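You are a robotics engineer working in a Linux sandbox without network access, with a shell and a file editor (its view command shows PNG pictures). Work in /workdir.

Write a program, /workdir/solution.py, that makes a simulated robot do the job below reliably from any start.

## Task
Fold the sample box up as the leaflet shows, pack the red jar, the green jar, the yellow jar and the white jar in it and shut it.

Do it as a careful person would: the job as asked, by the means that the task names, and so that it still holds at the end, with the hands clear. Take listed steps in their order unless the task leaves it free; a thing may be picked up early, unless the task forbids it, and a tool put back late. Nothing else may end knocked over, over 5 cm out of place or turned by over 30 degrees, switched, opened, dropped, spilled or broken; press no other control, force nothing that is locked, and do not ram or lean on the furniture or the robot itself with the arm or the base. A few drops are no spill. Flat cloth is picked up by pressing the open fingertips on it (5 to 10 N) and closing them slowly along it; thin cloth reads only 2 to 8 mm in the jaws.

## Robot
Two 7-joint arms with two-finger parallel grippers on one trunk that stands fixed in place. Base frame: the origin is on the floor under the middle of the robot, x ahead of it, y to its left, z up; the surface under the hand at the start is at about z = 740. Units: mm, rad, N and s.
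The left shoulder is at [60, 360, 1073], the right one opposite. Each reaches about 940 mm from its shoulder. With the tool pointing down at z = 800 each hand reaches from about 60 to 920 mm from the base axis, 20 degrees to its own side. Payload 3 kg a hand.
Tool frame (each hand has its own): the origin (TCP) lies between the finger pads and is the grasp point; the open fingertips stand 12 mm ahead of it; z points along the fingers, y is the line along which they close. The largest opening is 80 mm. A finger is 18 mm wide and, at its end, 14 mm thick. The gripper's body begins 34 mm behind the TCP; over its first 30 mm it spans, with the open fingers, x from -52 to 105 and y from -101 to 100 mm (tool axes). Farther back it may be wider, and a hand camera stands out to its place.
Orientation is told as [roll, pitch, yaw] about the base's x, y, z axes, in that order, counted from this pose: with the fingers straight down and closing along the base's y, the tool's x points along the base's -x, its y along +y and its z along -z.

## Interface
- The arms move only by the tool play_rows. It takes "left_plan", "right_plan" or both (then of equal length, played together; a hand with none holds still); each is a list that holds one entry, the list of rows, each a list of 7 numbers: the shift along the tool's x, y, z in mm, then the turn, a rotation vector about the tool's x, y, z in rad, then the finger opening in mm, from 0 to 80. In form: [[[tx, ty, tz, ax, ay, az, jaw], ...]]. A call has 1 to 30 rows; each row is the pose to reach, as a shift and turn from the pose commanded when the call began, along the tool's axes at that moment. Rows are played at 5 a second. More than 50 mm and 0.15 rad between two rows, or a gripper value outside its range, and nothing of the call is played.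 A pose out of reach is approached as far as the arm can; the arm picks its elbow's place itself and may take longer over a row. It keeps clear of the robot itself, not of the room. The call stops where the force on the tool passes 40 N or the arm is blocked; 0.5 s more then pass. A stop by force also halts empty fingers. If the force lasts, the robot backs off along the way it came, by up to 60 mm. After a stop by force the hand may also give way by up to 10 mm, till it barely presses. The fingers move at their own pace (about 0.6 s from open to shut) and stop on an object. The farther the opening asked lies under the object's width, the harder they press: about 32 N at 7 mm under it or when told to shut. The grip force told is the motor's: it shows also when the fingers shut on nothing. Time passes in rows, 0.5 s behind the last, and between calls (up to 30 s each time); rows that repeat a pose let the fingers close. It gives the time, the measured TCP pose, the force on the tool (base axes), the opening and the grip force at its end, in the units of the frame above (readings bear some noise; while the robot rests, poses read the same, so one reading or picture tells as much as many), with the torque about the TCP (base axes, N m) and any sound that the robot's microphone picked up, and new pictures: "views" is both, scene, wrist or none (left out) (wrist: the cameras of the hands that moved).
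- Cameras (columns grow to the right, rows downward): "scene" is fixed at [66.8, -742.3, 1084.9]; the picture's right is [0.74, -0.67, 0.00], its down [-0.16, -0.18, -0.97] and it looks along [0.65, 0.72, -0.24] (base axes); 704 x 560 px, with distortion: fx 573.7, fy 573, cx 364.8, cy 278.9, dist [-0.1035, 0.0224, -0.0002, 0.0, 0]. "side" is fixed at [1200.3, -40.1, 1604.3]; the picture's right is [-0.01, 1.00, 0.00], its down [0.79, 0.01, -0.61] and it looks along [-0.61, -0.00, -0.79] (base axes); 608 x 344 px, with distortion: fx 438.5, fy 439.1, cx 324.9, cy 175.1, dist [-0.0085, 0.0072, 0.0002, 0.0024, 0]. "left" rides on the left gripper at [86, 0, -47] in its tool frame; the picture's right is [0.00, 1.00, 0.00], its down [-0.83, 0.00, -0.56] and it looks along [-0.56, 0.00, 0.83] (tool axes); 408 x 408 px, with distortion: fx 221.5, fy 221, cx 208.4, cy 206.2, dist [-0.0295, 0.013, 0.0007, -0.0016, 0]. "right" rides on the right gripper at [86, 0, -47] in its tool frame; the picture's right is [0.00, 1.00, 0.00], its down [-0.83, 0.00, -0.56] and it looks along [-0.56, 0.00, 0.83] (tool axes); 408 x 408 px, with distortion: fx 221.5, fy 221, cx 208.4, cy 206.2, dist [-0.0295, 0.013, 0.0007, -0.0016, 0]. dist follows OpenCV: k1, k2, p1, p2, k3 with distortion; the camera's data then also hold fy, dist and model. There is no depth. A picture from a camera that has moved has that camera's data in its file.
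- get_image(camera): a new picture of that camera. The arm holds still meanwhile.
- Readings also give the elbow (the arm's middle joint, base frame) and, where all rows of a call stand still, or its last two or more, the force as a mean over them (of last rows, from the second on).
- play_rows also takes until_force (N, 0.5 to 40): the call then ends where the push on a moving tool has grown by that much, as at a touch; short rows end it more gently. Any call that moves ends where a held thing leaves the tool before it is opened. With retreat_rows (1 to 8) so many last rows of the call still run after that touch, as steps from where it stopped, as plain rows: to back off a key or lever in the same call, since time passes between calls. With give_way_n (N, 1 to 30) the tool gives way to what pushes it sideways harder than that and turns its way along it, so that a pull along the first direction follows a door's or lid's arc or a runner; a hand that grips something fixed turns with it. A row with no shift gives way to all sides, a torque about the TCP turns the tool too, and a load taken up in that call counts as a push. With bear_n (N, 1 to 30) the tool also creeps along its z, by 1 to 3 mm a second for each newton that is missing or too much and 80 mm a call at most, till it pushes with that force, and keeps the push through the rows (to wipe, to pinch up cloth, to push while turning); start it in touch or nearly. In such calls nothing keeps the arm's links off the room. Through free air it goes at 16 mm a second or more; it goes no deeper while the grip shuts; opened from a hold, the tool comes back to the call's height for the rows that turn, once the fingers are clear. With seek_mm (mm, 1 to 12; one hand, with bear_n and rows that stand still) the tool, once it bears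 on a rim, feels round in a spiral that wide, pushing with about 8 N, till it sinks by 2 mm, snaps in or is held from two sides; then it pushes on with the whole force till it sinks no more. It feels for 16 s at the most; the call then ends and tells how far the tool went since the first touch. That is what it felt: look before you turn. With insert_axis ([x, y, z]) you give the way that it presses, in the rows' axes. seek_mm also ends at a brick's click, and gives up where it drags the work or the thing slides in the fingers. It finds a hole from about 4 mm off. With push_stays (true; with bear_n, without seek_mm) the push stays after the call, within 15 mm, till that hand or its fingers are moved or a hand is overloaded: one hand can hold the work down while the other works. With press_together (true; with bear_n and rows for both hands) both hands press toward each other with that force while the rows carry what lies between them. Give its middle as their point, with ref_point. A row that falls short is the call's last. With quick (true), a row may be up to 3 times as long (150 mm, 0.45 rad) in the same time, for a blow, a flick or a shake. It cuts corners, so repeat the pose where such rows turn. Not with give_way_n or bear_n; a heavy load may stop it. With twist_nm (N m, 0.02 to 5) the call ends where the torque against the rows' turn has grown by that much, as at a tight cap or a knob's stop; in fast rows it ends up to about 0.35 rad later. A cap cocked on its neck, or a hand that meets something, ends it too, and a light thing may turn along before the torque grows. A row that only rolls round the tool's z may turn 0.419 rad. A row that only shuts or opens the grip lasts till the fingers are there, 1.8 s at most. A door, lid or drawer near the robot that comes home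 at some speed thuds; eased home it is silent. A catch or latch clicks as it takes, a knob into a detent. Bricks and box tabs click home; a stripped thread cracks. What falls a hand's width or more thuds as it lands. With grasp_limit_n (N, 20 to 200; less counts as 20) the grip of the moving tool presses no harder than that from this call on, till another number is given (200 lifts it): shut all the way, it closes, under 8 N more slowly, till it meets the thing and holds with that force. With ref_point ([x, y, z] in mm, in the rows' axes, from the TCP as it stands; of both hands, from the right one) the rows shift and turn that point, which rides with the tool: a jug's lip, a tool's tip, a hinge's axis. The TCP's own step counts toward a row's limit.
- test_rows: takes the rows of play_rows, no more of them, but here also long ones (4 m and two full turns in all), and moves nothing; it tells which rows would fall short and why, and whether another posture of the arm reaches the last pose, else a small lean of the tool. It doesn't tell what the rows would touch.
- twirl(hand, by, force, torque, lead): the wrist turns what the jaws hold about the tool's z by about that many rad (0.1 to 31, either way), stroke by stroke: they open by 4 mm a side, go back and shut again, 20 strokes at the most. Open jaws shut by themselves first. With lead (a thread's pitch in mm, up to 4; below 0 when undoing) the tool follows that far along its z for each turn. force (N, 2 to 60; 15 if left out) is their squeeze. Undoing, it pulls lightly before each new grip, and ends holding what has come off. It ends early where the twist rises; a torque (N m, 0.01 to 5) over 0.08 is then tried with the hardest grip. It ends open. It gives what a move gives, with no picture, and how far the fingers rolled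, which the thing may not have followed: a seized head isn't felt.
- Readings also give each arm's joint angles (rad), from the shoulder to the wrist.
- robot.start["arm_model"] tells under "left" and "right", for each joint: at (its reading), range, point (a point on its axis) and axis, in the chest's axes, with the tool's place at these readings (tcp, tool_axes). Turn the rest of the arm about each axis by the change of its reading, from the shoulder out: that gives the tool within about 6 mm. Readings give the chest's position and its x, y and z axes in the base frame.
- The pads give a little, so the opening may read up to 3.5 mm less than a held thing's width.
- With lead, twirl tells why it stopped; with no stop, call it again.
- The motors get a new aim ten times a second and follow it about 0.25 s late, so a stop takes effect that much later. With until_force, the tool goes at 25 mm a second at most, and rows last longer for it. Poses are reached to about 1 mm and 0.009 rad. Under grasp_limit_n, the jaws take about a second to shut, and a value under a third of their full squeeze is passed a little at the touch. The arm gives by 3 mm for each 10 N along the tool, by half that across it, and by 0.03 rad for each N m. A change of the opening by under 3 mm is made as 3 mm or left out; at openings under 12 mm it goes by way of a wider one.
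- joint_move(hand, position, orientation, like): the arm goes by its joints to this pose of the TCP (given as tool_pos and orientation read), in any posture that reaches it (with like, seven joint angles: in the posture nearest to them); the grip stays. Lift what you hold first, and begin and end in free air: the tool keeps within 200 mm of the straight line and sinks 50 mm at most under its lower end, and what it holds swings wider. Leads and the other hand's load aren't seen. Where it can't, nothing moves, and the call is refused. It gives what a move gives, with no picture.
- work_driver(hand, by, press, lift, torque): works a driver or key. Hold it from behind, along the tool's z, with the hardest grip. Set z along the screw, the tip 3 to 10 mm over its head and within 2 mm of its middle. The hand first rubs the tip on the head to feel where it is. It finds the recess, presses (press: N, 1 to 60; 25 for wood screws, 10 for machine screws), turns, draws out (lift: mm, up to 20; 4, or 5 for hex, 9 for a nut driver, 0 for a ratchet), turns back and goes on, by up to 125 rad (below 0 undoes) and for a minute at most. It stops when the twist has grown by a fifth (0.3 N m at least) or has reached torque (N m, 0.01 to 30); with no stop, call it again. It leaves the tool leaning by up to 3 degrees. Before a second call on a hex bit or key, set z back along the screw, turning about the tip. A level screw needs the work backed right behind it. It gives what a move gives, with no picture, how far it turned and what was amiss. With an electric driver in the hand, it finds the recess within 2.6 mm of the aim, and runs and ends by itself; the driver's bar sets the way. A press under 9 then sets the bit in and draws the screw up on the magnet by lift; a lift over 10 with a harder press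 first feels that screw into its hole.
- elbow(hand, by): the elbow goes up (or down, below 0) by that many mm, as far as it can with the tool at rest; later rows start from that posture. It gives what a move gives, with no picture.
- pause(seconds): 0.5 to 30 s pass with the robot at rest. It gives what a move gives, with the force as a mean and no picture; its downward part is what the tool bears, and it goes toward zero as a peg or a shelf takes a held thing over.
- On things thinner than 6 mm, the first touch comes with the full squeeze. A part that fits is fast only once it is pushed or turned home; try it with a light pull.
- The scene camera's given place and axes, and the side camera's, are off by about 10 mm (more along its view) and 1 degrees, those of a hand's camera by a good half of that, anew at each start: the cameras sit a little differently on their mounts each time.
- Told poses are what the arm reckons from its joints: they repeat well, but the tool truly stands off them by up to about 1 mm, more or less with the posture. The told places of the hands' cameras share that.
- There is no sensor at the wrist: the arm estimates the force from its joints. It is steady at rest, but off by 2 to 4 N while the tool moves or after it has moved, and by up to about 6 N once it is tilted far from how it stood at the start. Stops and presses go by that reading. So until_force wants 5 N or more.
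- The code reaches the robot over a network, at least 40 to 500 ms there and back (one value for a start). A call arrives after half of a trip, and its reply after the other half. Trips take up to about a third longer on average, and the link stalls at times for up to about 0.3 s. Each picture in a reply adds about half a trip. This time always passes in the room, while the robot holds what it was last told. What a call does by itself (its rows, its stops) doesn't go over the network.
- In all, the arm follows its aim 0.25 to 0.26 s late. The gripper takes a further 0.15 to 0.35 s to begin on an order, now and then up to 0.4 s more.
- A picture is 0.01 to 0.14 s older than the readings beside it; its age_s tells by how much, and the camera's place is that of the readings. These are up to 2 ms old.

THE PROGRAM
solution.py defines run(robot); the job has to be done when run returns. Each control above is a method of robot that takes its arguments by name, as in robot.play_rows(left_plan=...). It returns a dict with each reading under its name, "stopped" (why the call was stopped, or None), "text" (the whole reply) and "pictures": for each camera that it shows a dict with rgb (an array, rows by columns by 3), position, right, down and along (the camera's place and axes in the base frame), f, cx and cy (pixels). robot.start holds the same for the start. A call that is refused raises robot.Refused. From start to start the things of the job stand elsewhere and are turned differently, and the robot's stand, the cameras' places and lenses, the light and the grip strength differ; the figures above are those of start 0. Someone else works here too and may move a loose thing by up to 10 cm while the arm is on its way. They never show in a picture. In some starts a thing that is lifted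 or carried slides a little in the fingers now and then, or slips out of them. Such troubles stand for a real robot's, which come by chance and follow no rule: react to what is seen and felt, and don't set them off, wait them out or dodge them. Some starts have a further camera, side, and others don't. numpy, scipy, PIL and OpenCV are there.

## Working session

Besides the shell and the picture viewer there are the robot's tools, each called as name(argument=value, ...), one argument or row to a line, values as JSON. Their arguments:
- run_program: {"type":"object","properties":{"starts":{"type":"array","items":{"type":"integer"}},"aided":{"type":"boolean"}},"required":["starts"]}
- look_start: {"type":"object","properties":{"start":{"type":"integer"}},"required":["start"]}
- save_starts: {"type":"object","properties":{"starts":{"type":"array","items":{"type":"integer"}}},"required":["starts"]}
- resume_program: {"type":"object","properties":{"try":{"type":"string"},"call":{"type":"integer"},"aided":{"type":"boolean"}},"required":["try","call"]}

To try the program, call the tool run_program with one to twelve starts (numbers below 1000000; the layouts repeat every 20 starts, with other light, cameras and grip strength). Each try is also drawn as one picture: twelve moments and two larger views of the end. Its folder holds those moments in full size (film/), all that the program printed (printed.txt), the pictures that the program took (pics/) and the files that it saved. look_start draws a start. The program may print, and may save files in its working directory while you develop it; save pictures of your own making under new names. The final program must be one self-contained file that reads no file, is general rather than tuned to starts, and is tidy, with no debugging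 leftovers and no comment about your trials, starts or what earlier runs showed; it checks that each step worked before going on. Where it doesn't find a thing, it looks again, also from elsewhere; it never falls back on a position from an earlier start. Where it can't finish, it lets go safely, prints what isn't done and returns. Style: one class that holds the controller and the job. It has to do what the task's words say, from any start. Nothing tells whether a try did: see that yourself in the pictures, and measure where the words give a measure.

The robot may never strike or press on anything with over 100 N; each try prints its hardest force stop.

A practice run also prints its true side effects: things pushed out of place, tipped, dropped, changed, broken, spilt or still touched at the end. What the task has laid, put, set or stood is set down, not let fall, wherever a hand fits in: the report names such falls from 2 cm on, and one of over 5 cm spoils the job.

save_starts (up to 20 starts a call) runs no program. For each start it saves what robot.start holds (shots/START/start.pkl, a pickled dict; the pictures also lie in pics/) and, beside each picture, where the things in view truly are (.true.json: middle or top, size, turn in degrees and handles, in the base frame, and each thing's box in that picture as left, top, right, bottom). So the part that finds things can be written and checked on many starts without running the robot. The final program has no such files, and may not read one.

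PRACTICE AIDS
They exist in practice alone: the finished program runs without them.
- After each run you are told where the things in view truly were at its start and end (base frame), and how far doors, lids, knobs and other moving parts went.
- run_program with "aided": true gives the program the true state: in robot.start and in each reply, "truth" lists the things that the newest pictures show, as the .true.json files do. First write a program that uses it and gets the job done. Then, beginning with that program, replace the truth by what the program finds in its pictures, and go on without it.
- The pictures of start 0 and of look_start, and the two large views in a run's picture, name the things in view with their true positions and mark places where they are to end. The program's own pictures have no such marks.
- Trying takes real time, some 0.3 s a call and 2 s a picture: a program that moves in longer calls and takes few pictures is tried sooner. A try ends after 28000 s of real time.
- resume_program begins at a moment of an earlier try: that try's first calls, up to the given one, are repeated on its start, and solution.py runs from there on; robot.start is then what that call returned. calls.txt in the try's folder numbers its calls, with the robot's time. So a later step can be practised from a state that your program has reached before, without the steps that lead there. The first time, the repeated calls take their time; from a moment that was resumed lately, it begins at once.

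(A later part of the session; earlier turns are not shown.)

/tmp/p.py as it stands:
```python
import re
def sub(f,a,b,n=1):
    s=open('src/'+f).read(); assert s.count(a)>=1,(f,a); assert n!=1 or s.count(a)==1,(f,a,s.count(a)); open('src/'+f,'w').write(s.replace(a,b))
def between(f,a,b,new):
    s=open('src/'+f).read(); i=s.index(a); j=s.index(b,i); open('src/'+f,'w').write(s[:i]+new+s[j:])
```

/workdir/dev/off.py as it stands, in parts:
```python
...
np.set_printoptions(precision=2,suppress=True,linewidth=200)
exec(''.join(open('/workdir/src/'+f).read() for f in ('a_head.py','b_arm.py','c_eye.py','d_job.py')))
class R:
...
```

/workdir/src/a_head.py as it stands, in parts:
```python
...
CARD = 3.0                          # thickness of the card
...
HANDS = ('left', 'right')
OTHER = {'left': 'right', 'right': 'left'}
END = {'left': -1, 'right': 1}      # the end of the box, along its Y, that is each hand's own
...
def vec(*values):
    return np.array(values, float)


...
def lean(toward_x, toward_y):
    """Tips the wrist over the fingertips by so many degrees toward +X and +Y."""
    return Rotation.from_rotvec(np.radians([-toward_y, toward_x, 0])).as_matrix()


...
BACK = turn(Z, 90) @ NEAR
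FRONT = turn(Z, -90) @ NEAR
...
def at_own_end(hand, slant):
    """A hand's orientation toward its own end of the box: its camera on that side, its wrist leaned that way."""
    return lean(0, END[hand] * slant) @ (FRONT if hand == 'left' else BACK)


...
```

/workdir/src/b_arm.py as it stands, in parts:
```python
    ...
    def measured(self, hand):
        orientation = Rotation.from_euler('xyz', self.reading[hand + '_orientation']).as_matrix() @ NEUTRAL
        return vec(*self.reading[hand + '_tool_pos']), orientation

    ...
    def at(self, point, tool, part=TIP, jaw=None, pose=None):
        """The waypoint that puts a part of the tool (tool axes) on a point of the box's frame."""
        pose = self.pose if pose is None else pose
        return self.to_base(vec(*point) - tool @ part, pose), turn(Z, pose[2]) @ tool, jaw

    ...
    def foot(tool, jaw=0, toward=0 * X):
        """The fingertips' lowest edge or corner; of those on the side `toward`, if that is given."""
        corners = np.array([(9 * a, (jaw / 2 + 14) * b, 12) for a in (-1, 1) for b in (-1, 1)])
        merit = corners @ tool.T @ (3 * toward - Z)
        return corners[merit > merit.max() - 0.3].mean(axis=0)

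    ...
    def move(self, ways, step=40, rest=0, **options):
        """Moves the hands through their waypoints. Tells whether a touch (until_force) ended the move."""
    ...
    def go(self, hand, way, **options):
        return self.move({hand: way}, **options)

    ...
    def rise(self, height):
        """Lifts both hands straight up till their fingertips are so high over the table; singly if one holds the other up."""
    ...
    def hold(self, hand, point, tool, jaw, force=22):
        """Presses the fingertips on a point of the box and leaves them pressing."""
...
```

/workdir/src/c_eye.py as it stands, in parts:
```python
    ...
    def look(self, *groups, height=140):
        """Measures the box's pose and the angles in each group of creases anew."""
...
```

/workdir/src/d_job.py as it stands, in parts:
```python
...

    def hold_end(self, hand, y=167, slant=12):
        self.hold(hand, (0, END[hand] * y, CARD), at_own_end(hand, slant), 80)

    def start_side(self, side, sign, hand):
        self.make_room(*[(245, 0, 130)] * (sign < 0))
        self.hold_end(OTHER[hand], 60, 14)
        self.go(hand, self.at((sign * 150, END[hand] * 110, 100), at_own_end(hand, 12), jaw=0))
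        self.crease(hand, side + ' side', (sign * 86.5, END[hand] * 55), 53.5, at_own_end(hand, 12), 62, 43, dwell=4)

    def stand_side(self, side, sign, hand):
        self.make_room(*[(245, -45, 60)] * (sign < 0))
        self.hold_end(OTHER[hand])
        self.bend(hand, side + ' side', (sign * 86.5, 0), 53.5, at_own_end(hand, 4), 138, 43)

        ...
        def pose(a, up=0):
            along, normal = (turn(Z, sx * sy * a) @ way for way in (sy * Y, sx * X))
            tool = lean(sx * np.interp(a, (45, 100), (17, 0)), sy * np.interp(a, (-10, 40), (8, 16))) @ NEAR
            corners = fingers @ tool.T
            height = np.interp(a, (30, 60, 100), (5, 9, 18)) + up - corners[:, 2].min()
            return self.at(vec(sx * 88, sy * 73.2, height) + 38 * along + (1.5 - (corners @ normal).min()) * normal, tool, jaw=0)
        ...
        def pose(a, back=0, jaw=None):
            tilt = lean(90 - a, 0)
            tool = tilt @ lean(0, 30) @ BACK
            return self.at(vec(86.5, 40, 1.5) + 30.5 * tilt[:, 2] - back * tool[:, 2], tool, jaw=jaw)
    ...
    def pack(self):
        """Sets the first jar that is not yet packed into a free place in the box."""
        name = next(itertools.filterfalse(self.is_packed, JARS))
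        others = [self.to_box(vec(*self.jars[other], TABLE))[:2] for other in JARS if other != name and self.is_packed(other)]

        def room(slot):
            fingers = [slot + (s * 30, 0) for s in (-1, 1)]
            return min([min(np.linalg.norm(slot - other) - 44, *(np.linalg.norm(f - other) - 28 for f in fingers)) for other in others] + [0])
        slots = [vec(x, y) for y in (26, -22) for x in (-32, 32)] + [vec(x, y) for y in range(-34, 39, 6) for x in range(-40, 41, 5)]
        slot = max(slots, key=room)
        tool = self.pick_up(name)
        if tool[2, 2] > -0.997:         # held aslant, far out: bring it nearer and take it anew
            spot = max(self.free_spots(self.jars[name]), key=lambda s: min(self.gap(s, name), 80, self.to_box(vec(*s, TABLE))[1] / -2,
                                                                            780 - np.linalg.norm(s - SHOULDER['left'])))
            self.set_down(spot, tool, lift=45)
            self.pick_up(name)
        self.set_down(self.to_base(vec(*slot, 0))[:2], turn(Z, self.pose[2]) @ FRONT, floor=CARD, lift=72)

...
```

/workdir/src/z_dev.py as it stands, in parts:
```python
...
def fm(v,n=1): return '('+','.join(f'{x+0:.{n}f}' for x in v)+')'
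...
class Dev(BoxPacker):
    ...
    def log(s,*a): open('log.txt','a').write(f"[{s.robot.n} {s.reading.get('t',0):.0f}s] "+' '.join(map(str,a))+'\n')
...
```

```bash
cd /workdir; python3 dev/arm.py runs/061_start42/joints.txt | awk '$1>=504 && $1<=530' | sed 's/  */ /g' | cut -c1-150 | awk 'NR%2==1'; python3 dev/arm.py runs/061_start41/joints.txt | awk '$1>=205 && $1<=232 {print $1,$(NF-2),$(NF-1),$NF}' | tr '\n' ';'
```

```text
505 L [ 0.57 -0.48 -0.91 -3.03 -0.78 2.59 2.59] [346. 332. 874.] R [-0.94 0.02 1.07 -2.6 -0.04 2.61 -0.62] [ 496. -302. 892.] 370 5 5
509 L [ 1.32 -0.69 -1.88 -2.89 -1.57 2.49 3.11] [344. 332. 790.] R [-0.94 0.02 1.07 -2.6 -0.04 2.61 -0.62] [ 496. -303. 892.] 309 4 5
511 L [ 1.44 -0.75 -2.03 -2.84 -1.7 2.47 3.19] [344. 331. 764.] R [-0.94 0.02 1.07 -2.6 -0.04 2.61 -0.62] [ 496. -302. 892.] 286 4 5
513 L [ 1.33 -0.98 -2.07 -2.05 -1.17 2.23 2.3 ] [468. -35. 800.] R [-0.94 0.02 1.07 -2.6 -0.04 2.61 -0.62] [ 496. -303. 892.] 59 5 5
515 L [ 1.37 -1.03 -2.14 -2.02 -1.22 2.26 2.32] [467. -35. 768.] R [-0.94 0.02 1.07 -2.6 -0.04 2.61 -0.62] [ 496. -303. 892.] 73 5 5
517 L [ 1.37 -1.03 -2.13 -2.02 -1.22 2.26 2.32] [468. -35. 769.] R [-0.94 0.02 1.07 -2.6 -0.04 2.61 -0.62] [ 496. -303. 892.] 73 5 5
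519 L [ 1.21 -0.85 -1.88 -2.08 -1. 2.12 2.23] [467. -35. 892.] R [-0.94 0.02 1.07 -2.6 -0.04 2.61 -0.62] [ 496. -303. 892.] 38 5 5
521 L [-0.48 -0.05 -0.06 -2.24 -0.01 2.19 1.83] [ 500. 93. 1031.] R [-0.76 -0.42 0.85 -2.47 0.38 2.15 -0.95] [ 495. -303. 1032.] 177 5 5
523 L [-0.5 0.21 -0.08 -2.32 0.03 2.53 1.76] [500. 74. 892.] R [-0.97 0.02 1.1 -2.6 -0.04 2.61 -0.62] [ 495. -301. 891.] 195 5 5
528 L [-0.67 0.23 -0.11 -1.9 0.03 2.13 1.57] [ 498. -67. 1022.] R [-0.79 -0.42 0.89 -2.48 0.4 2.18 -0.96] [ 496. -302. 1022.] 47 5 5
530 L [-0.3 0.51 -0.1 -2.26 -1.78 2.08 0.42] [500. 21. 834.] R [-0.79 -0.42 0.89 -2.48 0.4 2.17 -0.95] [ 495. -302. 1022.] 305 8 8
205 103 8 5;206 140 8 5;207 148 8 8;208 143 8 8;209 88 8 5;210 27 8 8;211 22 8 8;212 22 8 8;213 14 8 8;214 7 8 8;215 8 8 8;216 6 8 8;217 8 8 8;218 13 8 8;219 15 8 8;220 16 8 8;221 18 8 8;222 19 8 8;223 19 8 8;224 21 8 8;225 21 8 8;226 21 8 8;227 20 8 8;228 19 8 8;229 19 8 8;230 42 6 5;231 42 6 5;232 65 8 8;
```

```bash
cd /workdir; sed -n '137,143p' runs/061_start42/trace.txt | cut -c1-230; echo; sed -n '15,21p;121,127p' runs/061_start44/trace.txt | cut -c1-230;  echo; sed -n '15,21p' runs/061_start41/trace.txt | cut -c1-230
```

```text
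137 None get_image photos<check_unmoved<slide<slide<make_room   
138 None get_image photos<check_unmoved<slide<slide<make_room   
139 237.6 play_rows play<slide<slide<make_room L(0.1,-157.7,18.5)F(-1,1,2)w0q0.4 R(-0.2,151.0,18.9)F(-0,1,-1)w0q0.0  
140 239.7 play_rows play<slide<slide<make_room L(-0.7,-158.2,16.4)F(-1,0,4)w0q0.3 R(-0.1,150.8,16.0)F(-0,1,-1)w0q0.1  
141 241.5 play_rows play<slide<slide<make_room L(-0.6,-158.2,16.3)F(1,-2,8)w0q0.3 R(-0.2,150.8,15.6)F(2,1,8)w0q0.1  
142 242.6 play_rows play<slide<slide<make_room L(-1.7,-157.9,16.5)F(-2,-1,1)w7q0.3 R(-1.3,150.8,15.7)F(-1,1,-0)w0q0.1 stopped in row 2 (left hand): the force on the tool passed its limit at 40 N (the readings 
143 244.6 play_rows play<rise<perch<look L(-1.0,-158.3,151.3)F(-1,0,-0)w0q0.9 R(-0.9,150.9,152.3)F(-1,1,-2)w0q-0.1  

15 None get_image photos<check_unmoved<slide<slide<make_room   
16 None get_image photos<check_unmoved<slide<slide<make_room   
17 26.5 play_rows play<slide<slide<make_room L(0.8,-157.7,18.8)F(-0,-1,1)w0q0.3 R(-0.7,151.8,18.9)F(1,-0,2)w0q0.1  
18 28.9 play_rows play<slide<slide<make_room L(0.2,-157.5,16.6)F(-0,-1,1)w0q0.3 R(-0.7,151.8,16.3)F(1,-1,4)w0q0.1  
19 30.8 play_rows play<slide<slide<make_room L(-0.1,-157.4,16.4)F(2,-4,8)w0q0.3 R(-0.7,151.8,16.1)F(1,0,9)w0q0.1  
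20 32.1 play_rows play<slide<slide<make_room L(-2.5,-157.0,16.6)F(-1,-0,-0)w0q0.3 R(-0.7,152.1,16.3)F(0,-1,1)w0q0.1 stopped in row 2 (left hand): the force on the tool passed its limit at 40 N (the readings 
21 34.1 play_rows play<rise<perch<look L(0.2,-157.7,150.8)F(0,-1,-0)w0q0.6 R(-0.5,151.9,151.7)F(0,-1,1)w0q0.1  
121 None get_image photos<check_unmoved<slide<slide<make_room   
122 None get_image photos<check_unmoved<slide<slide<make_room   
123 221.8 play_rows play<slide<slide<make_room L(-0.6,-158.2,19.8)F(1,-1,2)w0q0.2 R(0.5,151.6,18.9)F(-0,-1,2)w0q0.2  
124 224.1 play_rows play<slide<slide<make_room L(0.2,-157.4,16.5)F(0,-1,2)w0q0.2 R(0.6,151.8,16.2)F(-1,-1,1)w0q0.2  
125 225.9 play_rows play<slide<slide<make_room L(0.1,-157.5,16.3)F(2,-2,9)w0q0.2 R(0.4,151.8,16.0)F(0,-1,6)w0q0.2  
126 227.2 play_rows play<slide<slide<make_room L(-2.4,-157.1,16.9)F(-1,-2,1)w0q0.2 R(-2.7,151.3,16.2)F(-1,-0,1)w1q0.2 stopped in row 2 (right hand): the force on the tool passed its limit at 40 N (the reading 
127 229.3 play_rows play<rise<perch<look L(0.1,-157.8,151.4)F(-1,-1,2)w0q0.2 R(0.4,151.4,151.3)F(-0,-0,-0)w0q0.3  

15 None get_image photos<check_unmoved<slide<slide<make_room   
16 None get_image photos<check_unmoved<slide<slide<make_room   
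17 19.4 play_rows play<slide<slide<make_room L(0.2,-158.1,18.9)F(2,0,0)w0q0.4 R(-0.3,152.2,18.9)F(-0,-1,1)w0q0.0  
18 21.4 play_rows play<slide<slide<make_room L(-0.7,-157.6,16.4)F(2,0,0)w0q0.4 R(-0.3,152.3,15.8)F(-1,0,1)w0q0.0  
19 23.0 play_rows play<slide<slide<make_room L(-0.9,-157.6,16.2)F(5,-2,8)w0q0.4 R(-0.5,152.3,15.5)F(2,3,8)w0q0.0  
20 26.9 play_rows play<slide<slide<make_room L(85.5,-144.8,16.4)F(-2,-2,9)w0q0.3 R(25.0,158.6,15.3)F(-4,-1,5)w0q0.1  
21 28.8 play_rows play<rise<perch<look L(0.2,-157.2,146.8)F(2,1,-1)w0q0.5 R(-0.2,152.0,149.6)F(0,0,0)w0q0.0  
```

```bash
cd /workdir; cat > /tmp/e2.py <<'E'
import sys; sys.path.insert(0,'/tmp')
from p import *
sub('d_job.py','''    def hold_end(self, hand, y=167, slant=12):
        self.hold(hand, (0, END[hand] * y, CARD), at_own_end(hand, slant), 80)
''','''    def hold_end(self, hand, y=167):
        self.hold(hand, (0, END[hand] * y, CARD), at_own_end(hand, 18), 80)
''')
sub('d_job.py','self.hold_end(OTHER[hand], 60, 14)','self.hold_end(OTHER[hand], 64)')
sub('d_job.py','(sign * 86.5, 0), 53.5, at_own_end(hand, 4), 138, 43)','(sign * 86.5, END[hand] * 10), 53.5, at_own_end(hand, 8), 138, 43)')
sub('d_job.py','''        slot = max(slots, key=room)
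''','''        slot = max(slots, key=room)
        self.go('right', self.at((0, 315, 140), BACK))      # out of the left forearm's way
''')
E
python3 /tmp/e2.py; dev/x runs/061_start44/state_012.pkl <<'E'
def slide(dx,trail,jaw,bear,step):
    points={'left':vec(0,-165,CARD),'right':vec(0,160,CARD)}
    t=-np.sign(dx)*trail
    tools={'left':lean(t,-8)@FRONT,'right':lean(t,4)@BACK}
    def ways(poses,up): return {h:[s.at(points[h]+Z*up,tools[h],s.foot(tools[h],jaw),jaw,p) for p in poses] for h in HANDS}
    def mid():
        l,r=(s.measured(h)[0] for h in HANDS); return vec(*(l+r)[:2]/2,np.degrees(np.arctan2(*(l-r)[1::-1])))
    s.move(ways([s.pose],25)); s.move(ways([s.pose],3),step=12); s.move(ways([s.pose],0),step=0.6,rest=1); s.move(ways([s.pose],0),rest=4,bear_n=bear)
    b=mid(); bad=0
    try: s.move(ways([s.pose+f*vec(dx,0,0) for f in np.linspace(.2,1,5)],0),step=step,rest=1,bear_n=bear)
    except RuntimeError: bad=1
    d=mid()-b; s.pose=s.pose+d; s.rise(25); return bad,d
s.slide(vec(500,-123,180))
for name,v in (('now',(0,0,8,6)),('trail',(7,0,8,6)),('jaw',(0,40,8,6)),('light',(0,0,6,6)),('slow',(0,0,8,3))):
    out=[]
    for k in range(8):
        dx=(525 if k%2==0 else 485)-s.pose[0]
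        bad,d=slide(dx,*v); out.append(f"{dx:.0f}:{d[0]:.0f}"+'!'*bad)
    e=s.pose.copy(); s.look(); s.log('RES',name,*out,'drift',fm(s.pose-e))
E
```

```text
Traceback (most recent call last):
  File "<string>", line 2, in <module>
    import base64,zlib,sys; print('STATE=%r'%base64.b64encode(zlib.compress(open('runs/061_start44/state_012.pkl','rb').read())))
                                                                            ~~~~^^^^^^^^^^^^^^^^^^^^^^^^^^^^^^^^^^^^^^^
FileNotFoundError: [Errno 2] No such file or directory: 'runs/061_start44/state_012.pkl'
```

resume_program(
  try="061_start44",
  call=12,
)

```text
start 44: the program crashed; ended at 23 s after 3 calls; force stops 0; side effects: none; picture: runs/062_start44/film.png
truly, at the start (base frame, mm): sample box middle [493.0, -123.0, 741.0], turned -171.0 degrees; red jar middle [601.0, 144.0, 755.0], turned 68.0 degrees; sample box inside top [493.0, -124.0, 743.0], turned -171.0 degrees; green jar middle [733.0, 152.0, 755.0], turned -144.0 degrees; yellow jar middle [458.0, 145.0, 755.0], turned -33.0 degrees; white jar middle [527.0, 349.0, 755.0], turned -173.0 degrees; box leaflet middle [854.0, -175.0, 873.0], turned -107.0 degrees; sample box left back ear middle [620.0, -207.0, 741.0], turned to 0.0 degrees (shut 90.0, open 0.0); sample box left lid wing middle [625.0, -309.0, 741.0], turned to 0.0 degrees (shut 90.0, open 0.0); sample box left side middle [605.0, -105.0, 741.0], turned to -0.0 degrees (shut 90.0, open 0.0); sample box back wall middle [509.0, -225.0, 741.0], turned to -0.0 degrees (shut 90.0, open 0.0); sample box lid middle [524.0, -322.0, 741.0], turned to 0.0 degrees (shut 90.0, open 0.0); sample box left front ear middle [589.0, -4.0, 741.0], turned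 to -0.0 degrees (shut 90.0, open 0.0); sample box inner wall middle [468.0, 38.0, 741.0], turned to -0.0 degrees (shut 90.0, open 0.0); sample box lid flap middle [538.0, -414.0, 741.0], turned to 0.0 degrees (shut 90.0, open 0.0); sample box wall top middle [473.0, 9.0, 741.0], turned to -0.0 degrees (shut 90.0, open 0.0)
truly, at the end (base frame, mm): sample box middle [493.0, -123.0, 741.0], turned -171.0 degrees; red jar middle [601.0, 144.0, 755.0], turned 68.0 degrees; sample box inside top [493.0, -124.0, 743.0], turned -171.0 degrees; green jar middle [733.0, 152.0, 755.0], turned -144.0 degrees; yellow jar middle [458.0, 145.0, 755.0], turned -33.0 degrees; white jar middle [527.0, 349.0, 755.0], turned -173.0 degrees; sample box lid middle [524.0, -322.0, 741.0], turned to 0.0 degrees (shut 90.0, open 0.0); sample box left front ear middle [589.0, -4.0, 741.0], turned to -0.0 degrees (shut 90.0, open 0.0); sample box back wall middle [509.0, -225.0, 741.0], turned to -0.0 degrees (shut 90.0, open 0.0); sample box inner wall middle [468.0, 38.0, 741.0], turned to -0.0 degrees (shut 90.0, open 0.0); sample box wall top middle [473.0, 9.0, 741.0], turned to -0.0 degrees (shut 90.0, open 0.0); sample box left lid wing middle [625.0, -309.0, 741.0], turned to 0.0 degrees (shut 90.0, open 0.0); sample box front wall middle [477.0, -21.0, 741.0], turned to -0.0 degrees (shut 90.0, open 0.0); sample box left back ear middle [620.0, -207.0, 741.0], turned to 0.0 degrees (shut 90.0, open 0.0); sample box lid flap middle [538.0, -414.0, 741.0], turned to 0.0 degrees (shut 90.0, open 0.0); sample box right lid wing middle [423.0, -340.0, 741.0], turned to 0.0 degrees (shut 90.0, open 0.0)
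truly, parts that move: sample box left back ear turns from 90 (shut) to 0 (open) degrees: 0 at the start, 0 to 0 on the way, 0 at the end; sample box left lid wing turns from 90 (shut) to 0 (open) degrees: 0 at the start, 0 to 0 on the way, 0 at the end; sample box left side turns from 90 (shut) to 0 (open) degrees: -0 at the start, -0 to -0 on the way, -0 at the end; sample box back wall turns from 90 (shut) to 0 (open) degrees: -0 at the start, -0 to -0 on the way, -0 at the end; sample box lid turns from 90 (shut) to 0 (open) degrees: 0 at the start, 0 to 0 on the way, 0 at the end; sample box left front ear turns from 90 (shut) to 0 (open) degrees: -0 at the start, -0 to -0 on the way, -0 at the end; sample box inner wall turns from 90 (shut) to 0 (open) degrees: -0 at the start, -0 to -0 on the way, -0 at the end; sample box lid flap turns from 90 (shut) to 0 (open) degrees: 0 at the start, 0 to 0 on the way, 0 at the end
Traceback (most recent call last):
  File "solution.py", line 1406, in run
    d.run(); d.log('end')
    ~~~~~^^
  File "solution.py", line 1424, in experiment
    s.slide(vec(500,-123,180))
    ~~~~~~~^^^^^^^^^^^^^^^^^^^
  File "solution.py", line 1391, in slide
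    def slide(s,t): s.log('  slide',fm(t,0)); super().slide(t)
                                              ~~~~~~~~~~~~~^^^
  File "solution.py", line 773, in slide
    self.check_unmoved(*HANDS)
    ~~~~~~~~~~~~~~~~~~^^^^^^^^
  File "solution.py", line 528, in check_unmoved
    raise RuntimeError('the box has been moved')
RuntimeError: the box has been moved
```

```bash
cd /workdir; grep -E 'RES|TROUB' runs/062_*/log.txt
```

```text
(no output)
```

```bash
cd /workdir; ls runs/061_start44/state_0*; sed -n '/^def experiment/,/^Dev.run/p' solution.py | sed '1d;$d' | sed 's/^    //' > /tmp/exp_slide.txt; f=$(ls runs/061_start44/state_0* | head -1); dev/x $f < /tmp/exp_slide.txt; grep -c STATE= solution.py
```

```text
runs/061_start44/state_013.pkl
runs/061_start44/state_025.pkl
runs/061_start44/state_037.pkl
runs/061_start44/state_048.pkl
runs/061_start44/state_077.pkl
runs/061_start44/state_089.pkl
2
```

resume_program(
  try="061_start44",
  call=13,
)

```text
start 44: the program ran to its end; ended at 523 s after 279 calls; force stops 0; side effects: none; picture: runs/063_start44/film.png
truly, at the start (base frame, mm): sample box middle [493.0, -123.0, 741.0], turned -171.0 degrees; red jar middle [601.0, 144.0, 755.0], turned 68.0 degrees; sample box inside top [493.0, -124.0, 743.0], turned -171.0 degrees; green jar middle [733.0, 152.0, 755.0], turned -144.0 degrees; yellow jar middle [458.0, 145.0, 755.0], turned -33.0 degrees; white jar middle [527.0, 349.0, 755.0], turned -173.0 degrees; box leaflet middle [854.0, -175.0, 873.0], turned -107.0 degrees; sample box left back ear middle [620.0, -207.0, 741.0], turned to 0.0 degrees (shut 90.0, open 0.0); sample box left lid wing middle [625.0, -309.0, 741.0], turned to 0.0 degrees (shut 90.0, open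 0.0); sample box left side middle [605.0, -105.0, 741.0], turned to -0.0 degrees (shut 90.0, open 0.0); sample box back wall middle [509.0, -225.0, 741.0], turned to -0.0 degrees (shut 90.0, open 0.0); sample box lid middle [524.0, -322.0, 741.0], turned to 0.0 degrees (shut 90.0, open 0.0); sample box left front ear middle [589.0, -4.0, 741.0], turned to -0.0 degrees (shut 90.0, open 0.0); sample box inner wall middle [468.0, 38.0, 741.0], turned to -0.0 degrees (shut 90.0, open 0.0); sample box lid flap middle [538.0, -414.0, 741.0], turned to 0.0 degrees (shut 90.0, open 0.0); sample box wall top middle [473.0, 9.0, 741.0], turned to -0.0 degrees (shut 90.0, open 0.0)
truly, at the end (base frame, mm): sample box middle [498.0, -146.0, 742.0], turned -173.0 degrees; red jar middle [601.0, 144.0, 755.0], turned 68.0 degrees; sample box inside top [499.0, -148.0, 743.0], turned -173.0 degrees; green jar middle [733.0, 152.0, 755.0], turned -144.0 degrees; yellow jar middle [458.0, 145.0, 755.0], turned -33.0 degrees; white jar middle [527.0, 349.0, 755.0], turned -173.0 degrees; sample box wall top middle [482.0, -14.0, 742.0], turned to -0.1 degrees (shut 90.0, open 0.0); sample box inner wall middle [479.0, 15.0, 742.0], turned to 0.1 degrees (shut 90.0, open 0.0); sample box front wall middle [486.0, -43.0, 742.0], turned to -0.0 degrees (shut 90.0, open 0.0); sample box lid middle [523.0, -346.0, 741.0], turned to 0.0 degrees (shut 90.0, open 0.0); sample box lid flap middle [534.0, -438.0, 742.0], turned to 0.0 degrees (shut 90.0, open 0.0); sample box right lid wing middle [422.0, -361.0, 742.0], turned to 0.2 degrees (shut 90.0, open 0.0); sample box right front ear middle [374.0, -58.0, 742.0], turned to 0.0 degrees (shut 90.0, open 0.0); sample box left lid wing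 middle [624.0, -337.0, 742.0], turned to 0.3 degrees (shut 90.0, open 0.0); sample box left front ear middle [598.0, -31.0, 742.0], turned to 0.0 degrees (shut 90.0, open 0.0); sample box back wall middle [511.0, -248.0, 742.0], turned to -0.0 degrees (shut 90.0, open 0.0)
truly, parts that move: sample box left back ear turns from 90 (shut) to 0 (open) degrees: 0 at the start, 0 to 0 on the way, 0 at the end; sample box left lid wing turns from 90 (shut) to 0 (open) degrees: 0 at the start, 0 to 0.3 on the way, 0.3 at the end; sample box left side turns from 90 (shut) to 0 (open) degrees: -0 at the start, -0 to -0 on the way, -0 at the end; sample box back wall turns from 90 (shut) to 0 (open) degrees: -0 at the start, -0 to -0 on the way, -0 at the end; sample box lid turns from 90 (shut) to 0 (open) degrees: 0 at the start, 0 to 0 on the way, 0 at the end; sample box left front ear turns from 90 (shut) to 0 (open) degrees: -0 at the start, -0 to -0 on the way, 0 at the end; sample box inner wall turns from 90 (shut) to 0 (open) degrees: -0 at the start, -0 to 0.1 on the way, 0.1 at the end; sample box lid flap turns from 90 (shut) to 0 (open) degrees: 0 at the start, 0 to 0.1 on the way, 0 at the end
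```

```bash
cd /workdir; grep -E 'RES|TROUB' runs/063_*/log.txt
```

```text
[65 132s] RES now 28:26 -39:-37 38:38 -39:-38 39:39 -40:-39 39:38 -40:-39 drift (18.1,-4.7,0.5)
[118 228s] RES trail 21:20 -39:-37 38:36 -38:-36 38:36 -39:-37 38:37 -38:-36 drift (7.5,-2.7,0.7)
[172 324s] RES jaw 30:29 -39:-38 39:39 -40:-39 39:39 -40:-39 39:40 -40:-39 drift (13.4,-4.1,1.1)
[226 419s] RES light 26:25 -40:-39 40:40 -40:-40 40:40 -40:-39 40:39 -39:-40 drift (18.4,-5.0,1.1)
[279 521s] RES slow 22:22 -39:-38 38:38 -40:-38 38:37 -39:-37 38:37 -40:-37 drift (11.1,-5.7,-0.1)
```

```bash
cd /workdir; dev/mk
```

```text
(no output)
```

run_program(
  starts=[45,46,47,48,49,50],
)

```text
start 45: the program ran to its end; ended at 1102 s after 523 calls; force stops 0; side effects: none; picture: runs/064_start45/film.png
truly, at the start (base frame, mm): sample box middle [590.0, -44.0, 741.0], turned 177.0 degrees; red jar middle [525.0, 190.0, 755.0], turned 154.0 degrees; sample box inside top [590.0, -45.0, 743.0], turned 177.0 degrees; green jar middle [535.0, 294.0, 755.0], turned 66.0 degrees; yellow jar middle [401.0, 87.0, 755.0], turned 113.0 degrees; white jar middle [439.0, 187.0, 755.0], turned 74.0 degrees; sample box back wall middle [585.0, -147.0, 741.0], turned to -0.0 degrees (shut 90.0, open 0.0); sample box right back ear middle [472.0, -140.0, 741.0], turned to 0.0 degrees (shut 90.0, open 0.0); sample box lid middle [580.0, -245.0, 741.0], turned to 0.0 degrees (shut 90.0, open 0.0); sample box inner wall middle [598.0, 119.0, 741.0], turned to -0.0 degrees (shut 90.0, open 0.0); sample box right lid wing middle [478.0, -243.0, 741.0], turned to 0.0 degrees (shut 90.0, open 0.0); sample box right side middle [477.0, -38.0, 741.0], turned to -0.0 degrees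 (shut 90.0, open 0.0); sample box left back ear middle [698.0, -152.0, 741.0], turned to 0.0 degrees (shut 90.0, open 0.0); sample box wall top middle [597.0, 89.0, 741.0], turned to -0.0 degrees (shut 90.0, open 0.0); sample box left lid wing middle [682.0, -253.0, 741.0], turned to 0.0 degrees (shut 90.0, open 0.0); box leaflet middle [825.0, -220.0, 873.0], turned -97.0 degrees
truly, at the end (base frame, mm): sample box middle [521.0, -113.0, 741.0], turned -180.0 degrees; red jar middle [554.0, -140.0, 758.0], turned 146.0 degrees; sample box inside top [521.0, -114.0, 743.0], turned -180.0 degrees; green jar middle [490.0, -140.0, 758.0], turned 57.0 degrees; yellow jar middle [554.0, -91.0, 758.0], turned 103.0 degrees; white jar middle [490.0, -91.0, 758.0], turned 64.0 degrees; sample box wall top middle [521.0, -39.0, 795.0], turned to 89.0 degrees (shut 90.0, open 0.0); sample box lid flap middle [521.0, -48.0, 776.0], turned to 88.6 degrees (shut 90.0, open 0.0); sample box front wall middle [521.0, -36.0, 768.0], turned to 89.5 degrees (shut 90.0, open 0.0); sample box inner wall middle [521.0, -43.0, 768.0], turned to 90.2 degrees (shut 90.0, open 0.0); sample box lid middle [521.0, -120.0, 796.0], turned to 90.9 degrees (shut 90.0, open 0.0); sample box left front ear middle [579.0, -39.0, 768.0], turned to 89.6 degrees (shut 90.0, open 0.0); sample box right front ear middle [463.0, -40.0, 768.0], turned to 89.6 degrees (shut 90.0, open 0.0); sample box left lid wing middle [602.0, -116.0, 776.0], turned to 93.1 degrees (shut 90.0, open 0.0); sample box right lid wing middle [439.0, -117.0, 776.0], turned to 89.8 degrees (shut 90.0, open 0.0); sample box left side middle [608.0, -112.0, 768.0], turned to 89.2 degrees (shut 90.0, open 0.0)
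truly, parts that move: sample box back wall turns from 90 (shut) to 0 (open) degrees: -0 at the start, -0.7 to 90.5 on the way, 87.5 at the end; sample box right back ear turns from 90 (shut) to 0 (open) degrees: 0 at the start, -0.6 to 147.8 on the way, 89.4 at the end; sample box lid turns from 90 (shut) to 0 (open) degrees: 0 at the start, -0.2 to 90.9 on the way, 90.9 at the end; sample box inner wall turns from 90 (shut) to 0 (open) degrees: -0 at the start, -1.1 to 109 on the way, 90.2 at the end; sample box right lid wing turns from 90 (shut) to 0 (open) degrees: 0 at the start, 0 to 152 on the way, 89.8 at the end; sample box right side turns from 90 (shut) to 0 (open) degrees: -0 at the start, -0 to 132.1 on the way, 89.1 at the end; sample box left back ear turns from 90 (shut) to 0 (open) degrees: 0 at the start, -0.3 to 145.7 on the way, 89.4 at the end; sample box wall top turns from 90 (shut) to 0 (open) degrees: -0 at the start, -0.4 to 95.7 on the way, 89 at the end
The box is folded, packed and shut.

start 46: the program ran to its end; ended at 956 s after 467 calls; force stops 0; side effects: none; picture: runs/064_start46/film.png
truly, at the start (base frame, mm): sample box middle [577.0, -138.0, 741.0], turned -151.0 degrees; red jar middle [685.0, 312.0, 755.0], turned 26.0 degrees; sample box inside top [577.0, -140.0, 743.0], turned -151.0 degrees; green jar middle [659.0, 214.0, 755.0], turned -39.0 degrees; yellow jar middle [526.0, 193.0, 755.0], turned -99.0 degrees; white jar middle [666.0, 142.0, 755.0], turned 10.0 degrees; sample box right side middle [478.0, -194.0, 741.0], turned to -0.0 degrees (shut 90.0, open 0.0); sample box right back ear middle [528.0, -283.0, 741.0], turned to 0.0 degrees (shut 90.0, open 0.0); sample box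 right front ear middle [428.0, -105.0, 741.0], turned to -0.0 degrees (shut 90.0, open 0.0); sample box back wall middle [627.0, -228.0, 741.0], turned to -0.0 degrees (shut 90.0, open 0.0); sample box front wall middle [526.0, -48.0, 741.0], turned to -0.0 degrees (shut 90.0, open 0.0); sample box wall top middle [511.0, -22.0, 741.0], turned to -0.0 degrees (shut 90.0, open 0.0); sample box right lid wing middle [588.0, -367.0, 741.0], turned to 0.0 degrees (shut 90.0, open 0.0); sample box inner wall middle [497.0, 3.0, 741.0], turned to -0.0 degrees (shut 90.0, open 0.0); sample box left side middle [675.0, -83.0, 741.0], turned to -0.0 degrees (shut 90.0, open 0.0); sample box lid middle [675.0, -314.0, 741.0], turned to 0.0 degrees (shut 90.0, open 0.0)
truly, at the end (base frame, mm): sample box middle [527.0, -144.0, 742.0], turned 178.0 degrees; red jar middle [685.0, 312.0, 755.0], turned 26.0 degrees; sample box inside top [527.0, -146.0, 743.0], turned 178.0 degrees; green jar middle [659.0, 214.0, 755.0], turned -39.0 degrees; yellow jar middle [526.0, 193.0, 755.0], turned -99.0 degrees; white jar middle [666.0, 142.0, 755.0], turned 10.0 degrees; sample box inner wall middle [531.0, 10.0, 772.0], turned to 3.4 degrees (shut 90.0, open 0.0); sample box wall top middle [531.0, -13.0, 754.0], turned to 24.4 degrees (shut 90.0, open 0.0); sample box right front ear middle [466.0, -67.0, 773.0], turned to 85.7 degrees (shut 90.0, open 0.0); sample box left front ear middle [594.0, -70.0, 774.0], turned to 84.2 degrees (shut 90.0, open 0.0); sample box front wall middle [530.0, -41.0, 747.0], turned to 11.4 degrees (shut 90.0, open 0.0); sample box lid middle [521.0, -345.0, 741.0], turned to 0.0 degrees (shut 90.0, open 0.0); sample box lid flap middle [518.0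, -439.0, 742.0], turned to 0.0 degrees (shut 90.0, open 0.0); sample box left lid wing middle [623.0, -351.0, 742.0], turned to 0.3 degrees (shut 90.0, open 0.0); sample box right lid wing middle [419.0, -345.0, 742.0], turned to 0.1 degrees (shut 90.0, open 0.0); sample box right side middle [435.0, -141.0, 768.0], turned to 78.8 degrees (shut 90.0, open 0.0)
truly, parts that move: sample box right side turns from 90 (shut) to 0 (open) degrees: -0 at the start, -0 to 133.3 on the way, 78.8 at the end; sample box right back ear turns from 90 (shut) to 0 (open) degrees: 0 at the start, 0 to 151 on the way, 88.2 at the end; sample box right front ear turns from 90 (shut) to 0 (open) degrees: -0 at the start, -0 to 146 on the way, 85.7 at the end; sample box back wall turns from 90 (shut) to 0 (open) degrees: -0 at the start, -0.9 to 0.2 on the way, -0 at the end; sample box front wall turns from 90 (shut) to 0 (open) degrees: -0 at the start, -0.5 to 45.5 on the way, 11.4 at the end; sample box wall top turns from 90 (shut) to 0 (open) degrees: -0 at the start, -0.3 to 55.9 on the way, 24.4 at the end; sample box right lid wing turns from 90 (shut) to 0 (open) degrees: 0 at the start, 0 to 0.2 on the way, 0.1 at the end; sample box inner wall turns from 90 (shut) to 0 (open) degrees: -0 at the start, -1.6 to 14.7 on the way, 3.4 at the end
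Not done: roll the front wall over the ears; lock the tabs; fold the far wing; fold the near wing; fold the flap; pack the red jar; pack the green jar; pack the yellow jar; pack the white jar; shut the lid

start 47: the program ran to its end; ended at 1046 s after 553 calls; force stops 1, the hardest at 40 N; side effects: none; picture: runs/064_start47/film.png
truly, at the start (base frame, mm): sample box middle [680.0, -231.0, 741.0], turned 164.0 degrees; red jar middle [592.0, 46.0, 755.0], turned -9.0 degrees; sample box inside top [680.0, -232.0, 743.0], turned 164.0 degrees; green jar middle [515.0, -65.0, 755.0], turned -28.0 degrees; yellow jar middle [525.0, 123.0, 755.0], turned 122.0 degrees; white jar middle [697.0, 46.0, 755.0], turned 52.0 degrees; sample box right back ear middle [544.0, -299.0, 741.0], turned to 0.0 degrees (shut 90.0, open 0.0); sample box right lid wing middle [527.0, -400.0, 741.0], turned to 0.0 degrees (shut 90.0, open 0.0); sample box right side middle [571.0, -200.0, 741.0], turned to -0.0 degrees (shut 90.0, open 0.0); sample box back wall middle [652.0, -330.0, 741.0], turned to -0.0 degrees (shut 90.0, open 0.0); sample box inner wall middle [724.0, -74.0, 741.0], turned to -0.0 degrees (shut 90.0, open 0.0); sample box lid middle [626.0, -425.0, 741.0], turned to 0.0 degrees (shut 90.0, open 0.0); sample box right front ear middle [599.0, -102.0, 741.0], turned to -0.0 degrees (shut 90.0, open 0.0); sample box wall top middle [716.0, -102.0, 741.0], turned to -0.0 degrees (shut 90.0, open 0.0); sample box lid flap middle [601.0, -515.0, 741.0], turned to 0.0 degrees (shut 90.0, open 0.0); sample box front wall middle [708.0, -131.0, 741.0], turned to -0.0 degrees (shut 90.0, open 0.0)
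truly, at the end (base frame, mm): sample box middle [569.0, -72.0, 741.0], turned -179.0 degrees; red jar middle [602.0, -99.0, 758.0], turned -12.0 degrees; sample box inside top [569.0, -74.0, 743.0], turned -179.0 degrees; green jar middle [538.0, -99.0, 758.0], turned -37.0 degrees; yellow jar middle [601.0, -51.0, 758.0], turned 113.0 degrees; white jar middle [537.0, -51.0, 758.0], turned 43.0 degrees; sample box wall top middle [568.0, 1.0, 794.0], turned to 90.6 degrees (shut 90.0, open 0.0); sample box lid flap middle [568.0, -7.0, 772.0], turned to 88.0 degrees (shut 90.0, open 0.0); sample box front wall middle [568.0, 4.0, 768.0], turned to 89.5 degrees (shut 90.0, open 0.0); sample box inner wall middle [568.0, -3.0, 768.0], turned to 88.6 degrees (shut 90.0, open 0.0); sample box left front ear middle [626.0, 2.0, 768.0], turned to 89.6 degrees (shut 90.0, open 0.0); sample box right front ear middle [511.0, 0.0, 768.0], turned to 89.6 degrees (shut 90.0, open 0.0); sample box lid middle [570.0, -79.0, 794.0], turned to 91.9 degrees (shut 90.0, open 0.0); sample box left lid wing middle [651.0, -74.0, 774.0], turned to 92.0 degrees (shut 90.0, open 0.0); sample box right lid wing middle [488.0, -77.0, 774.0], turned to 92.6 degrees (shut 90.0, open 0.0); sample box left side middle [656.0, -71.0, 768.0], turned to 89.3 degrees (shut 90.0, open 0.0)
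truly, parts that move: sample box right back ear turns from 90 (shut) to 0 (open) degrees: 0 at the start, 0 to 145.9 on the way, 89.5 at the end; sample box right lid wing turns from 90 (shut) to 0 (open) degrees: 0 at the start, 0 to 157.2 on the way, 92.6 at the end; sample box right side turns from 90 (shut) to 0 (open) degrees: -0 at the start, -0 to 131.6 on the way, 89.2 at the end; sample box back wall turns from 90 (shut) to 0 (open) degrees: -0 at the start, -1.8 to 90.5 on the way, 88.4 at the end; sample box inner wall turns from 90 (shut) to 0 (open) degrees: -0 at the start, -0.9 to 108.3 on the way, 88.6 at the end; sample box lid turns from 90 (shut) to 0 (open) degrees: 0 at the start, -0.2 to 91.9 on the way, 91.9 at the end; sample box right front ear turns from 90 (shut) to 0 (open) degrees: -0 at the start, -0 to 146.6 on the way, 89.6 at the end; sample box wall top turns from 90 (shut) to 0 (open) degrees: -0 at the start, -0.4 to 97 on the way, 90.6 at the end
stand the near side up: a hand ran into something
The box is folded, packed and shut.

start 48: the program ran to its end; ended at 1075 s after 494 calls; force stops 0; side effects: none; picture: runs/064_start48/film.png
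truly, at the start (base frame, mm): sample box middle [532.0, -40.0, 741.0], turned 149.0 degrees; red jar middle [452.0, 312.0, 755.0], turned -53.0 degrees; sample box inside top [532.0, -41.0, 743.0], turned 149.0 degrees; green jar middle [606.0, 278.0, 755.0], turned -173.0 degrees; yellow jar middle [457.0, 221.0, 755.0], turned -6.0 degrees; white jar middle [380.0, 245.0, 755.0], turned -45.0 degrees; sample box right side middle [436.0, 19.0, 741.0], turned to -0.0 degrees (shut 90.0, open 0.0); sample box back wall middle [479.0, -128.0, 741.0], turned to -0.0 degrees (shut 90.0, open 0.0); sample box right back ear middle [383.0, -69.0, 741.0], turned to 0.0 degrees (shut 90.0, open 0.0); sample box front wall middle [586.0, 49.0, 741.0], turned to -0.0 degrees (shut 90.0, open 0.0); sample box right front ear middle [489.0, 107.0, 741.0], turned to -0.0 degrees (shut 90.0, open 0.0); sample box left side middle [629.0, -98.0, 741.0], turned to -0.0 degrees (shut 90.0, open 0.0); sample box wall top middle [601.0, 74.0, 741.0], turned to -0.0 degrees (shut 90.0, open 0.0); sample box left back ear middle [576.0, -186.0, 741.0], turned to 0.0 degrees (shut 90.0, open 0.0); sample box lid middle [428.0, -212.0, 741.0], turned to -0.0 degrees (shut 90.0, open 0.0); sample box right lid wing middle [339.0, -161.0, 741.0], turned to 0.0 degrees (shut 90.0, open 0.0)
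truly, at the end (base frame, mm): sample box middle [502.0, -58.0, 741.0], turned 180.0 degrees; red jar middle [534.0, -84.0, 758.0], turned -63.0 degrees; sample box inside top [502.0, -60.0, 743.0], turned 180.0 degrees; green jar middle [469.0, -84.0, 758.0], turned 175.0 degrees; yellow jar middle [534.0, -36.0, 758.0], turned -16.0 degrees; white jar middle [470.0, -35.0, 758.0], turned -55.0 degrees; sample box wall top middle [502.0, 15.0, 795.0], turned to 90.1 degrees (shut 90.0, open 0.0); sample box lid flap middle [502.0, 7.0, 775.0], turned to 88.1 degrees (shut 90.0, open 0.0); sample box front wall middle [502.0, 19.0, 768.0], turned to 89.5 degrees (shut 90.0, open 0.0); sample box inner wall middle [502.0, 12.0, 768.0], turned to 89.2 degrees (shut 90.0, open 0.0); sample box right front ear middle [445.0, 16.0, 768.0], turned to 89.6 degrees (shut 90.0, open 0.0); sample box left front ear middle [560.0, 15.0, 768.0], turned to 89.6 degrees (shut 90.0, open 0.0); sample box lid middle [502.0, -65.0, 796.0], turned to 91.5 degrees (shut 90.0, open 0.0); sample box left lid wing middle [583.0, -62.0, 776.0], turned to 92.3 degrees (shut 90.0, open 0.0); sample box right lid wing middle [420.0, -61.0, 776.0], turned to 89.6 degrees (shut 90.0, open 0.0); sample box right side middle [415.0, -58.0, 768.0], turned to 89.2 degrees (shut 90.0, open 0.0)
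truly, parts that move: sample box right side turns from 90 (shut) to 0 (open) degrees: -0 at the start, -0 to 132.2 on the way, 89.2 at the end; sample box back wall turns from 90 (shut) to 0 (open) degrees: -0 at the start, -0.3 to 90.5 on the way, 87.5 at the end; sample box right back ear turns from 90 (shut) to 0 (open) degrees: 0 at the start, -0.4 to 149.7 on the way, 89.4 at the end; sample box front wall turns from 90 (shut) to 0 (open) degrees: -0 at the start, -0.4 to 91 on the way, 89.5 at the end; sample box right front ear turns from 90 (shut) to 0 (open) degrees: -0 at the start, -0 to 147.4 on the way, 89.6 at the end; sample box left side turns from 90 (shut) to 0 (open) degrees: -0 at the start, -0 to 134.1 on the way, 89.2 at the end; sample box wall top turns from 90 (shut) to 0 (open) degrees: -0 at the start, -0.4 to 97.1 on the way, 90.1 at the end; sample box left back ear turns from 90 (shut) to 0 (open) degrees: 0 at the start, 0 to 145.4 on the way, 89.4 at the end
The box is folded, packed and shut.

start 49: the program ran to its end; ended at 1060 s after 515 calls; force stops 0; side effects: none; picture: runs/064_start49/film.png
truly, at the start (base frame, mm): sample box middle [494.0, -159.0, 741.0], turned 163.0 degrees; red jar middle [475.0, 135.0, 755.0], turned 86.0 degrees; sample box inside top [494.0, -161.0, 743.0], turned 163.0 degrees; green jar middle [584.0, 96.0, 755.0], turned -24.0 degrees; yellow jar middle [411.0, 55.0, 755.0], turned 104.0 degrees; white jar middle [690.0, 82.0, 755.0], turned -142.0 degrees; box leaflet middle [811.0, -271.0, 873.0], turned -95.0 degrees; sample box left back ear middle [572.0, -291.0, 741.0], turned to 0.0 degrees (shut 90.0, open 0.0); sample box left lid wing middle [531.0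, -385.0, 741.0], turned to 0.0 degrees (shut 90.0, open 0.0); sample box left side middle [602.0, -193.0, 741.0], turned to -0.0 degrees (shut 90.0, open 0.0); sample box back wall middle [463.0, -258.0, 741.0], turned to -0.0 degrees (shut 90.0, open 0.0); sample box lid middle [434.0, -351.0, 741.0], turned to -0.0 degrees (shut 90.0, open 0.0); sample box lid flap middle [407.0, -441.0, 741.0], turned to 0.0 degrees (shut 90.0, open 0.0); sample box left front ear middle [633.0, -95.0, 741.0], turned to -0.0 degrees (shut 90.0, open 0.0); sample box inner wall middle [542.0, -4.0, 741.0], turned to -0.0 degrees (shut 90.0, open 0.0); sample box right lid wing middle [336.0, -324.0, 741.0], turned to 0.0 degrees (shut 90.0, open 0.0)
truly, at the end (base frame, mm): sample box middle [523.0, -115.0, 741.0], turned -180.0 degrees; red jar middle [557.0, -142.0, 758.0], turned 76.0 degrees; sample box inside top [523.0, -116.0, 743.0], turned -180.0 degrees; green jar middle [492.0, -142.0, 758.0], turned -34.0 degrees; yellow jar middle [555.0, -92.0, 758.0], turned 94.0 degrees; white jar middle [491.0, -91.0, 758.0], turned -151.0 degrees; sample box wall top middle [523.0, -41.0, 795.0], turned to 89.0 degrees (shut 90.0, open 0.0); sample box lid flap middle [523.0, -50.0, 774.0], turned to 87.8 degrees (shut 90.0, open 0.0); sample box front wall middle [523.0, -38.0, 768.0], turned to 89.5 degrees (shut 90.0, open 0.0); sample box inner wall middle [523.0, -45.0, 768.0], turned to 90.2 degrees (shut 90.0, open 0.0); sample box right front ear middle [465.0, -42.0, 768.0], turned to 89.6 degrees (shut 90.0, open 0.0); sample box left front ear middle [580.0, -41.0, 768.0], turned to 89.6 degrees (shut 90.0, open 0.0); sample box lid middle [523.0, -122.0, 795.0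], turned to 91.9 degrees (shut 90.0, open 0.0); sample box left lid wing middle [604.0, -118.0, 775.0], turned to 92.6 degrees (shut 90.0, open 0.0); sample box right lid wing middle [441.0, -119.0, 775.0], turned to 89.8 degrees (shut 90.0, open 0.0); sample box right side middle [436.0, -115.0, 768.0], turned to 89.3 degrees (shut 90.0, open 0.0)
truly, parts that move: sample box left back ear turns from 90 (shut) to 0 (open) degrees: 0 at the start, 0 to 146.5 on the way, 89.4 at the end; sample box left lid wing turns from 90 (shut) to 0 (open) degrees: 0 at the start, 0 to 157.2 on the way, 92.6 at the end; sample box left side turns from 90 (shut) to 0 (open) degrees: -0 at the start, -0 to 133 on the way, 89.1 at the end; sample box back wall turns from 90 (shut) to 0 (open) degrees: -0 at the start, -0.5 to 90.5 on the way, 87.6 at the end; sample box lid turns from 90 (shut) to 0 (open) degrees: -0 at the start, -0.2 to 91.9 on the way, 91.9 at the end; sample box lid flap turns from 90 (shut) to 0 (open) degrees: 0 at the start, 0 to 123.5 on the way, 87.8 at the end; sample box left front ear turns from 90 (shut) to 0 (open) degrees: -0 at the start, -0.3 to 146 on the way, 89.6 at the end; sample box inner wall turns from 90 (shut) to 0 (open) degrees: -0 at the start, -1 to 106 on the way, 90.2 at the end
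The box is folded, packed and shut.

start 50: the program ran to its end; ended at 1000 s after 523 calls; force stops 0; side effects: none; picture: runs/064_start50/film.png
truly, at the start (base frame, mm): sample box middle [579.0, -130.0, 741.0], turned -167.0 degrees; red jar middle [633.0, 221.0, 755.0], turned -81.0 degrees; sample box inside top [579.0, -132.0, 743.0], turned -167.0 degrees; green jar middle [644.0, 159.0, 755.0], turned -97.0 degrees; yellow jar middle [662.0, 300.0, 755.0], turned -96.0 degrees; white jar middle [518.0, 234.0, 755.0], turned -180.0 degrees; sample box back wall middle [601.0, -231.0, 741.0], turned to -0.0 degrees (shut 90.0, open 0.0); sample box right side middle [468.0, -155.0, 741.0], turned to -0.0 degrees (shut 90.0, open 0.0); sample box right back ear middle [491.0, -255.0, 741.0], turned to 0.0 degrees (shut 90.0, open 0.0); sample box front wall middle [556.0, -29.0, 741.0], turned to -0.0 degrees (shut 90.0, open 0.0); sample box right front ear middle [446.0, -55.0, 741.0], turned to -0.0 degrees (shut 90.0, open 0.0); sample box left side middle [689.0, -106.0, 741.0], turned to -0.0 degrees (shut 90.0, open 0.0); sample box lid middle [622.0, -327.0, 741.0], turned to 0.0 degrees (shut 90.0, open 0.0); sample box left back ear middle [711.0, -206.0, 741.0], turned to 0.0 degrees (shut 90.0, open 0.0); sample box right lid wing middle [523.0, -352.0, 741.0], turned to 0.0 degrees (shut 90.0, open 0.0); sample box wall top middle [550.0, 0.0, 741.0], turned to -0.0 degrees (shut 90.0, open 0.0)
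truly, at the end (base frame, mm): sample box middle [569.0, -82.0, 741.0], turned 180.0 degrees; red jar middle [603.0, -107.0, 758.0], turned -92.0 degrees; green jar middle [539.0, -106.0, 758.0], turned -106.0 degrees; yellow jar middle [603.0, -57.0, 758.0], turned -106.0 degrees; white jar middle [539.0, -57.0, 758.0], turned 169.0 degrees; sample box wall top middle [569.0, -8.0, 795.0], turned to 88.6 degrees (shut 90.0, open 0.0); sample box lid flap middle [569.0, -16.0, 774.0], turned to 88.3 degrees (shut 90.0, open 0.0); sample box front wall middle [569.0, -5.0, 768.0], turned to 89.5 degrees (shut 90.0, open 0.0); sample box inner wall middle [569.0, -12.0, 769.0], turned to 90.6 degrees (shut 90.0, open 0.0); sample box left front ear middle [627.0, -8.0, 768.0], turned to 89.6 degrees (shut 90.0, open 0.0); sample box right front ear middle [512.0, -8.0, 768.0], turned to 89.6 degrees (shut 90.0, open 0.0); sample box lid middle [569.0, -88.0, 795.0], turned to 91.5 degrees (shut 90.0, open 0.0); sample box left lid wing middle [651.0, -85.0, 775.0], turned to 90.4 degrees (shut 90.0, open 0.0); sample box right lid wing middle [488.0, -85.0, 775.0], turned to 91.3 degrees (shut 90.0, open 0.0); sample box left side middle [656.0, -82.0, 768.0], turned to 89.2 degrees (shut 90.0, open 0.0); sample box right side middle [482.0, -81.0, 768.0], turned to 89.2 degrees (shut 90.0, open 0.0)
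truly, parts that move: sample box back wall turns from 90 (shut) to 0 (open) degrees: -0 at the start, -2.4 to 90.5 on the way, 88 at the end; sample box right side turns from 90 (shut) to 0 (open) degrees: -0 at the start, -0 to 132.5 on the way, 89.2 at the end; sample box right back ear turns from 90 (shut) to 0 (open) degrees: 0 at the start, 0 to 148.1 on the way, 89.5 at the end; sample box front wall turns from 90 (shut) to 0 (open) degrees: -0 at the start, -0.4 to 91 on the way, 89.5 at the end; sample box right front ear turns from 90 (shut) to 0 (open) degrees: -0 at the start, -0 to 145.6 on the way, 89.6 at the end; sample box left side turns from 90 (shut) to 0 (open) degrees: -0 at the start, -0 to 133.8 on the way, 89.2 at the end; sample box lid turns from 90 (shut) to 0 (open) degrees: 0 at the start, -0.2 to 91.5 on the way, 91.5 at the end; sample box left back ear turns from 90 (shut) to 0 (open) degrees: 0 at the start, 0 to 148.7 on the way, 89.5 at the end
The box is folded, packed and shut.
```

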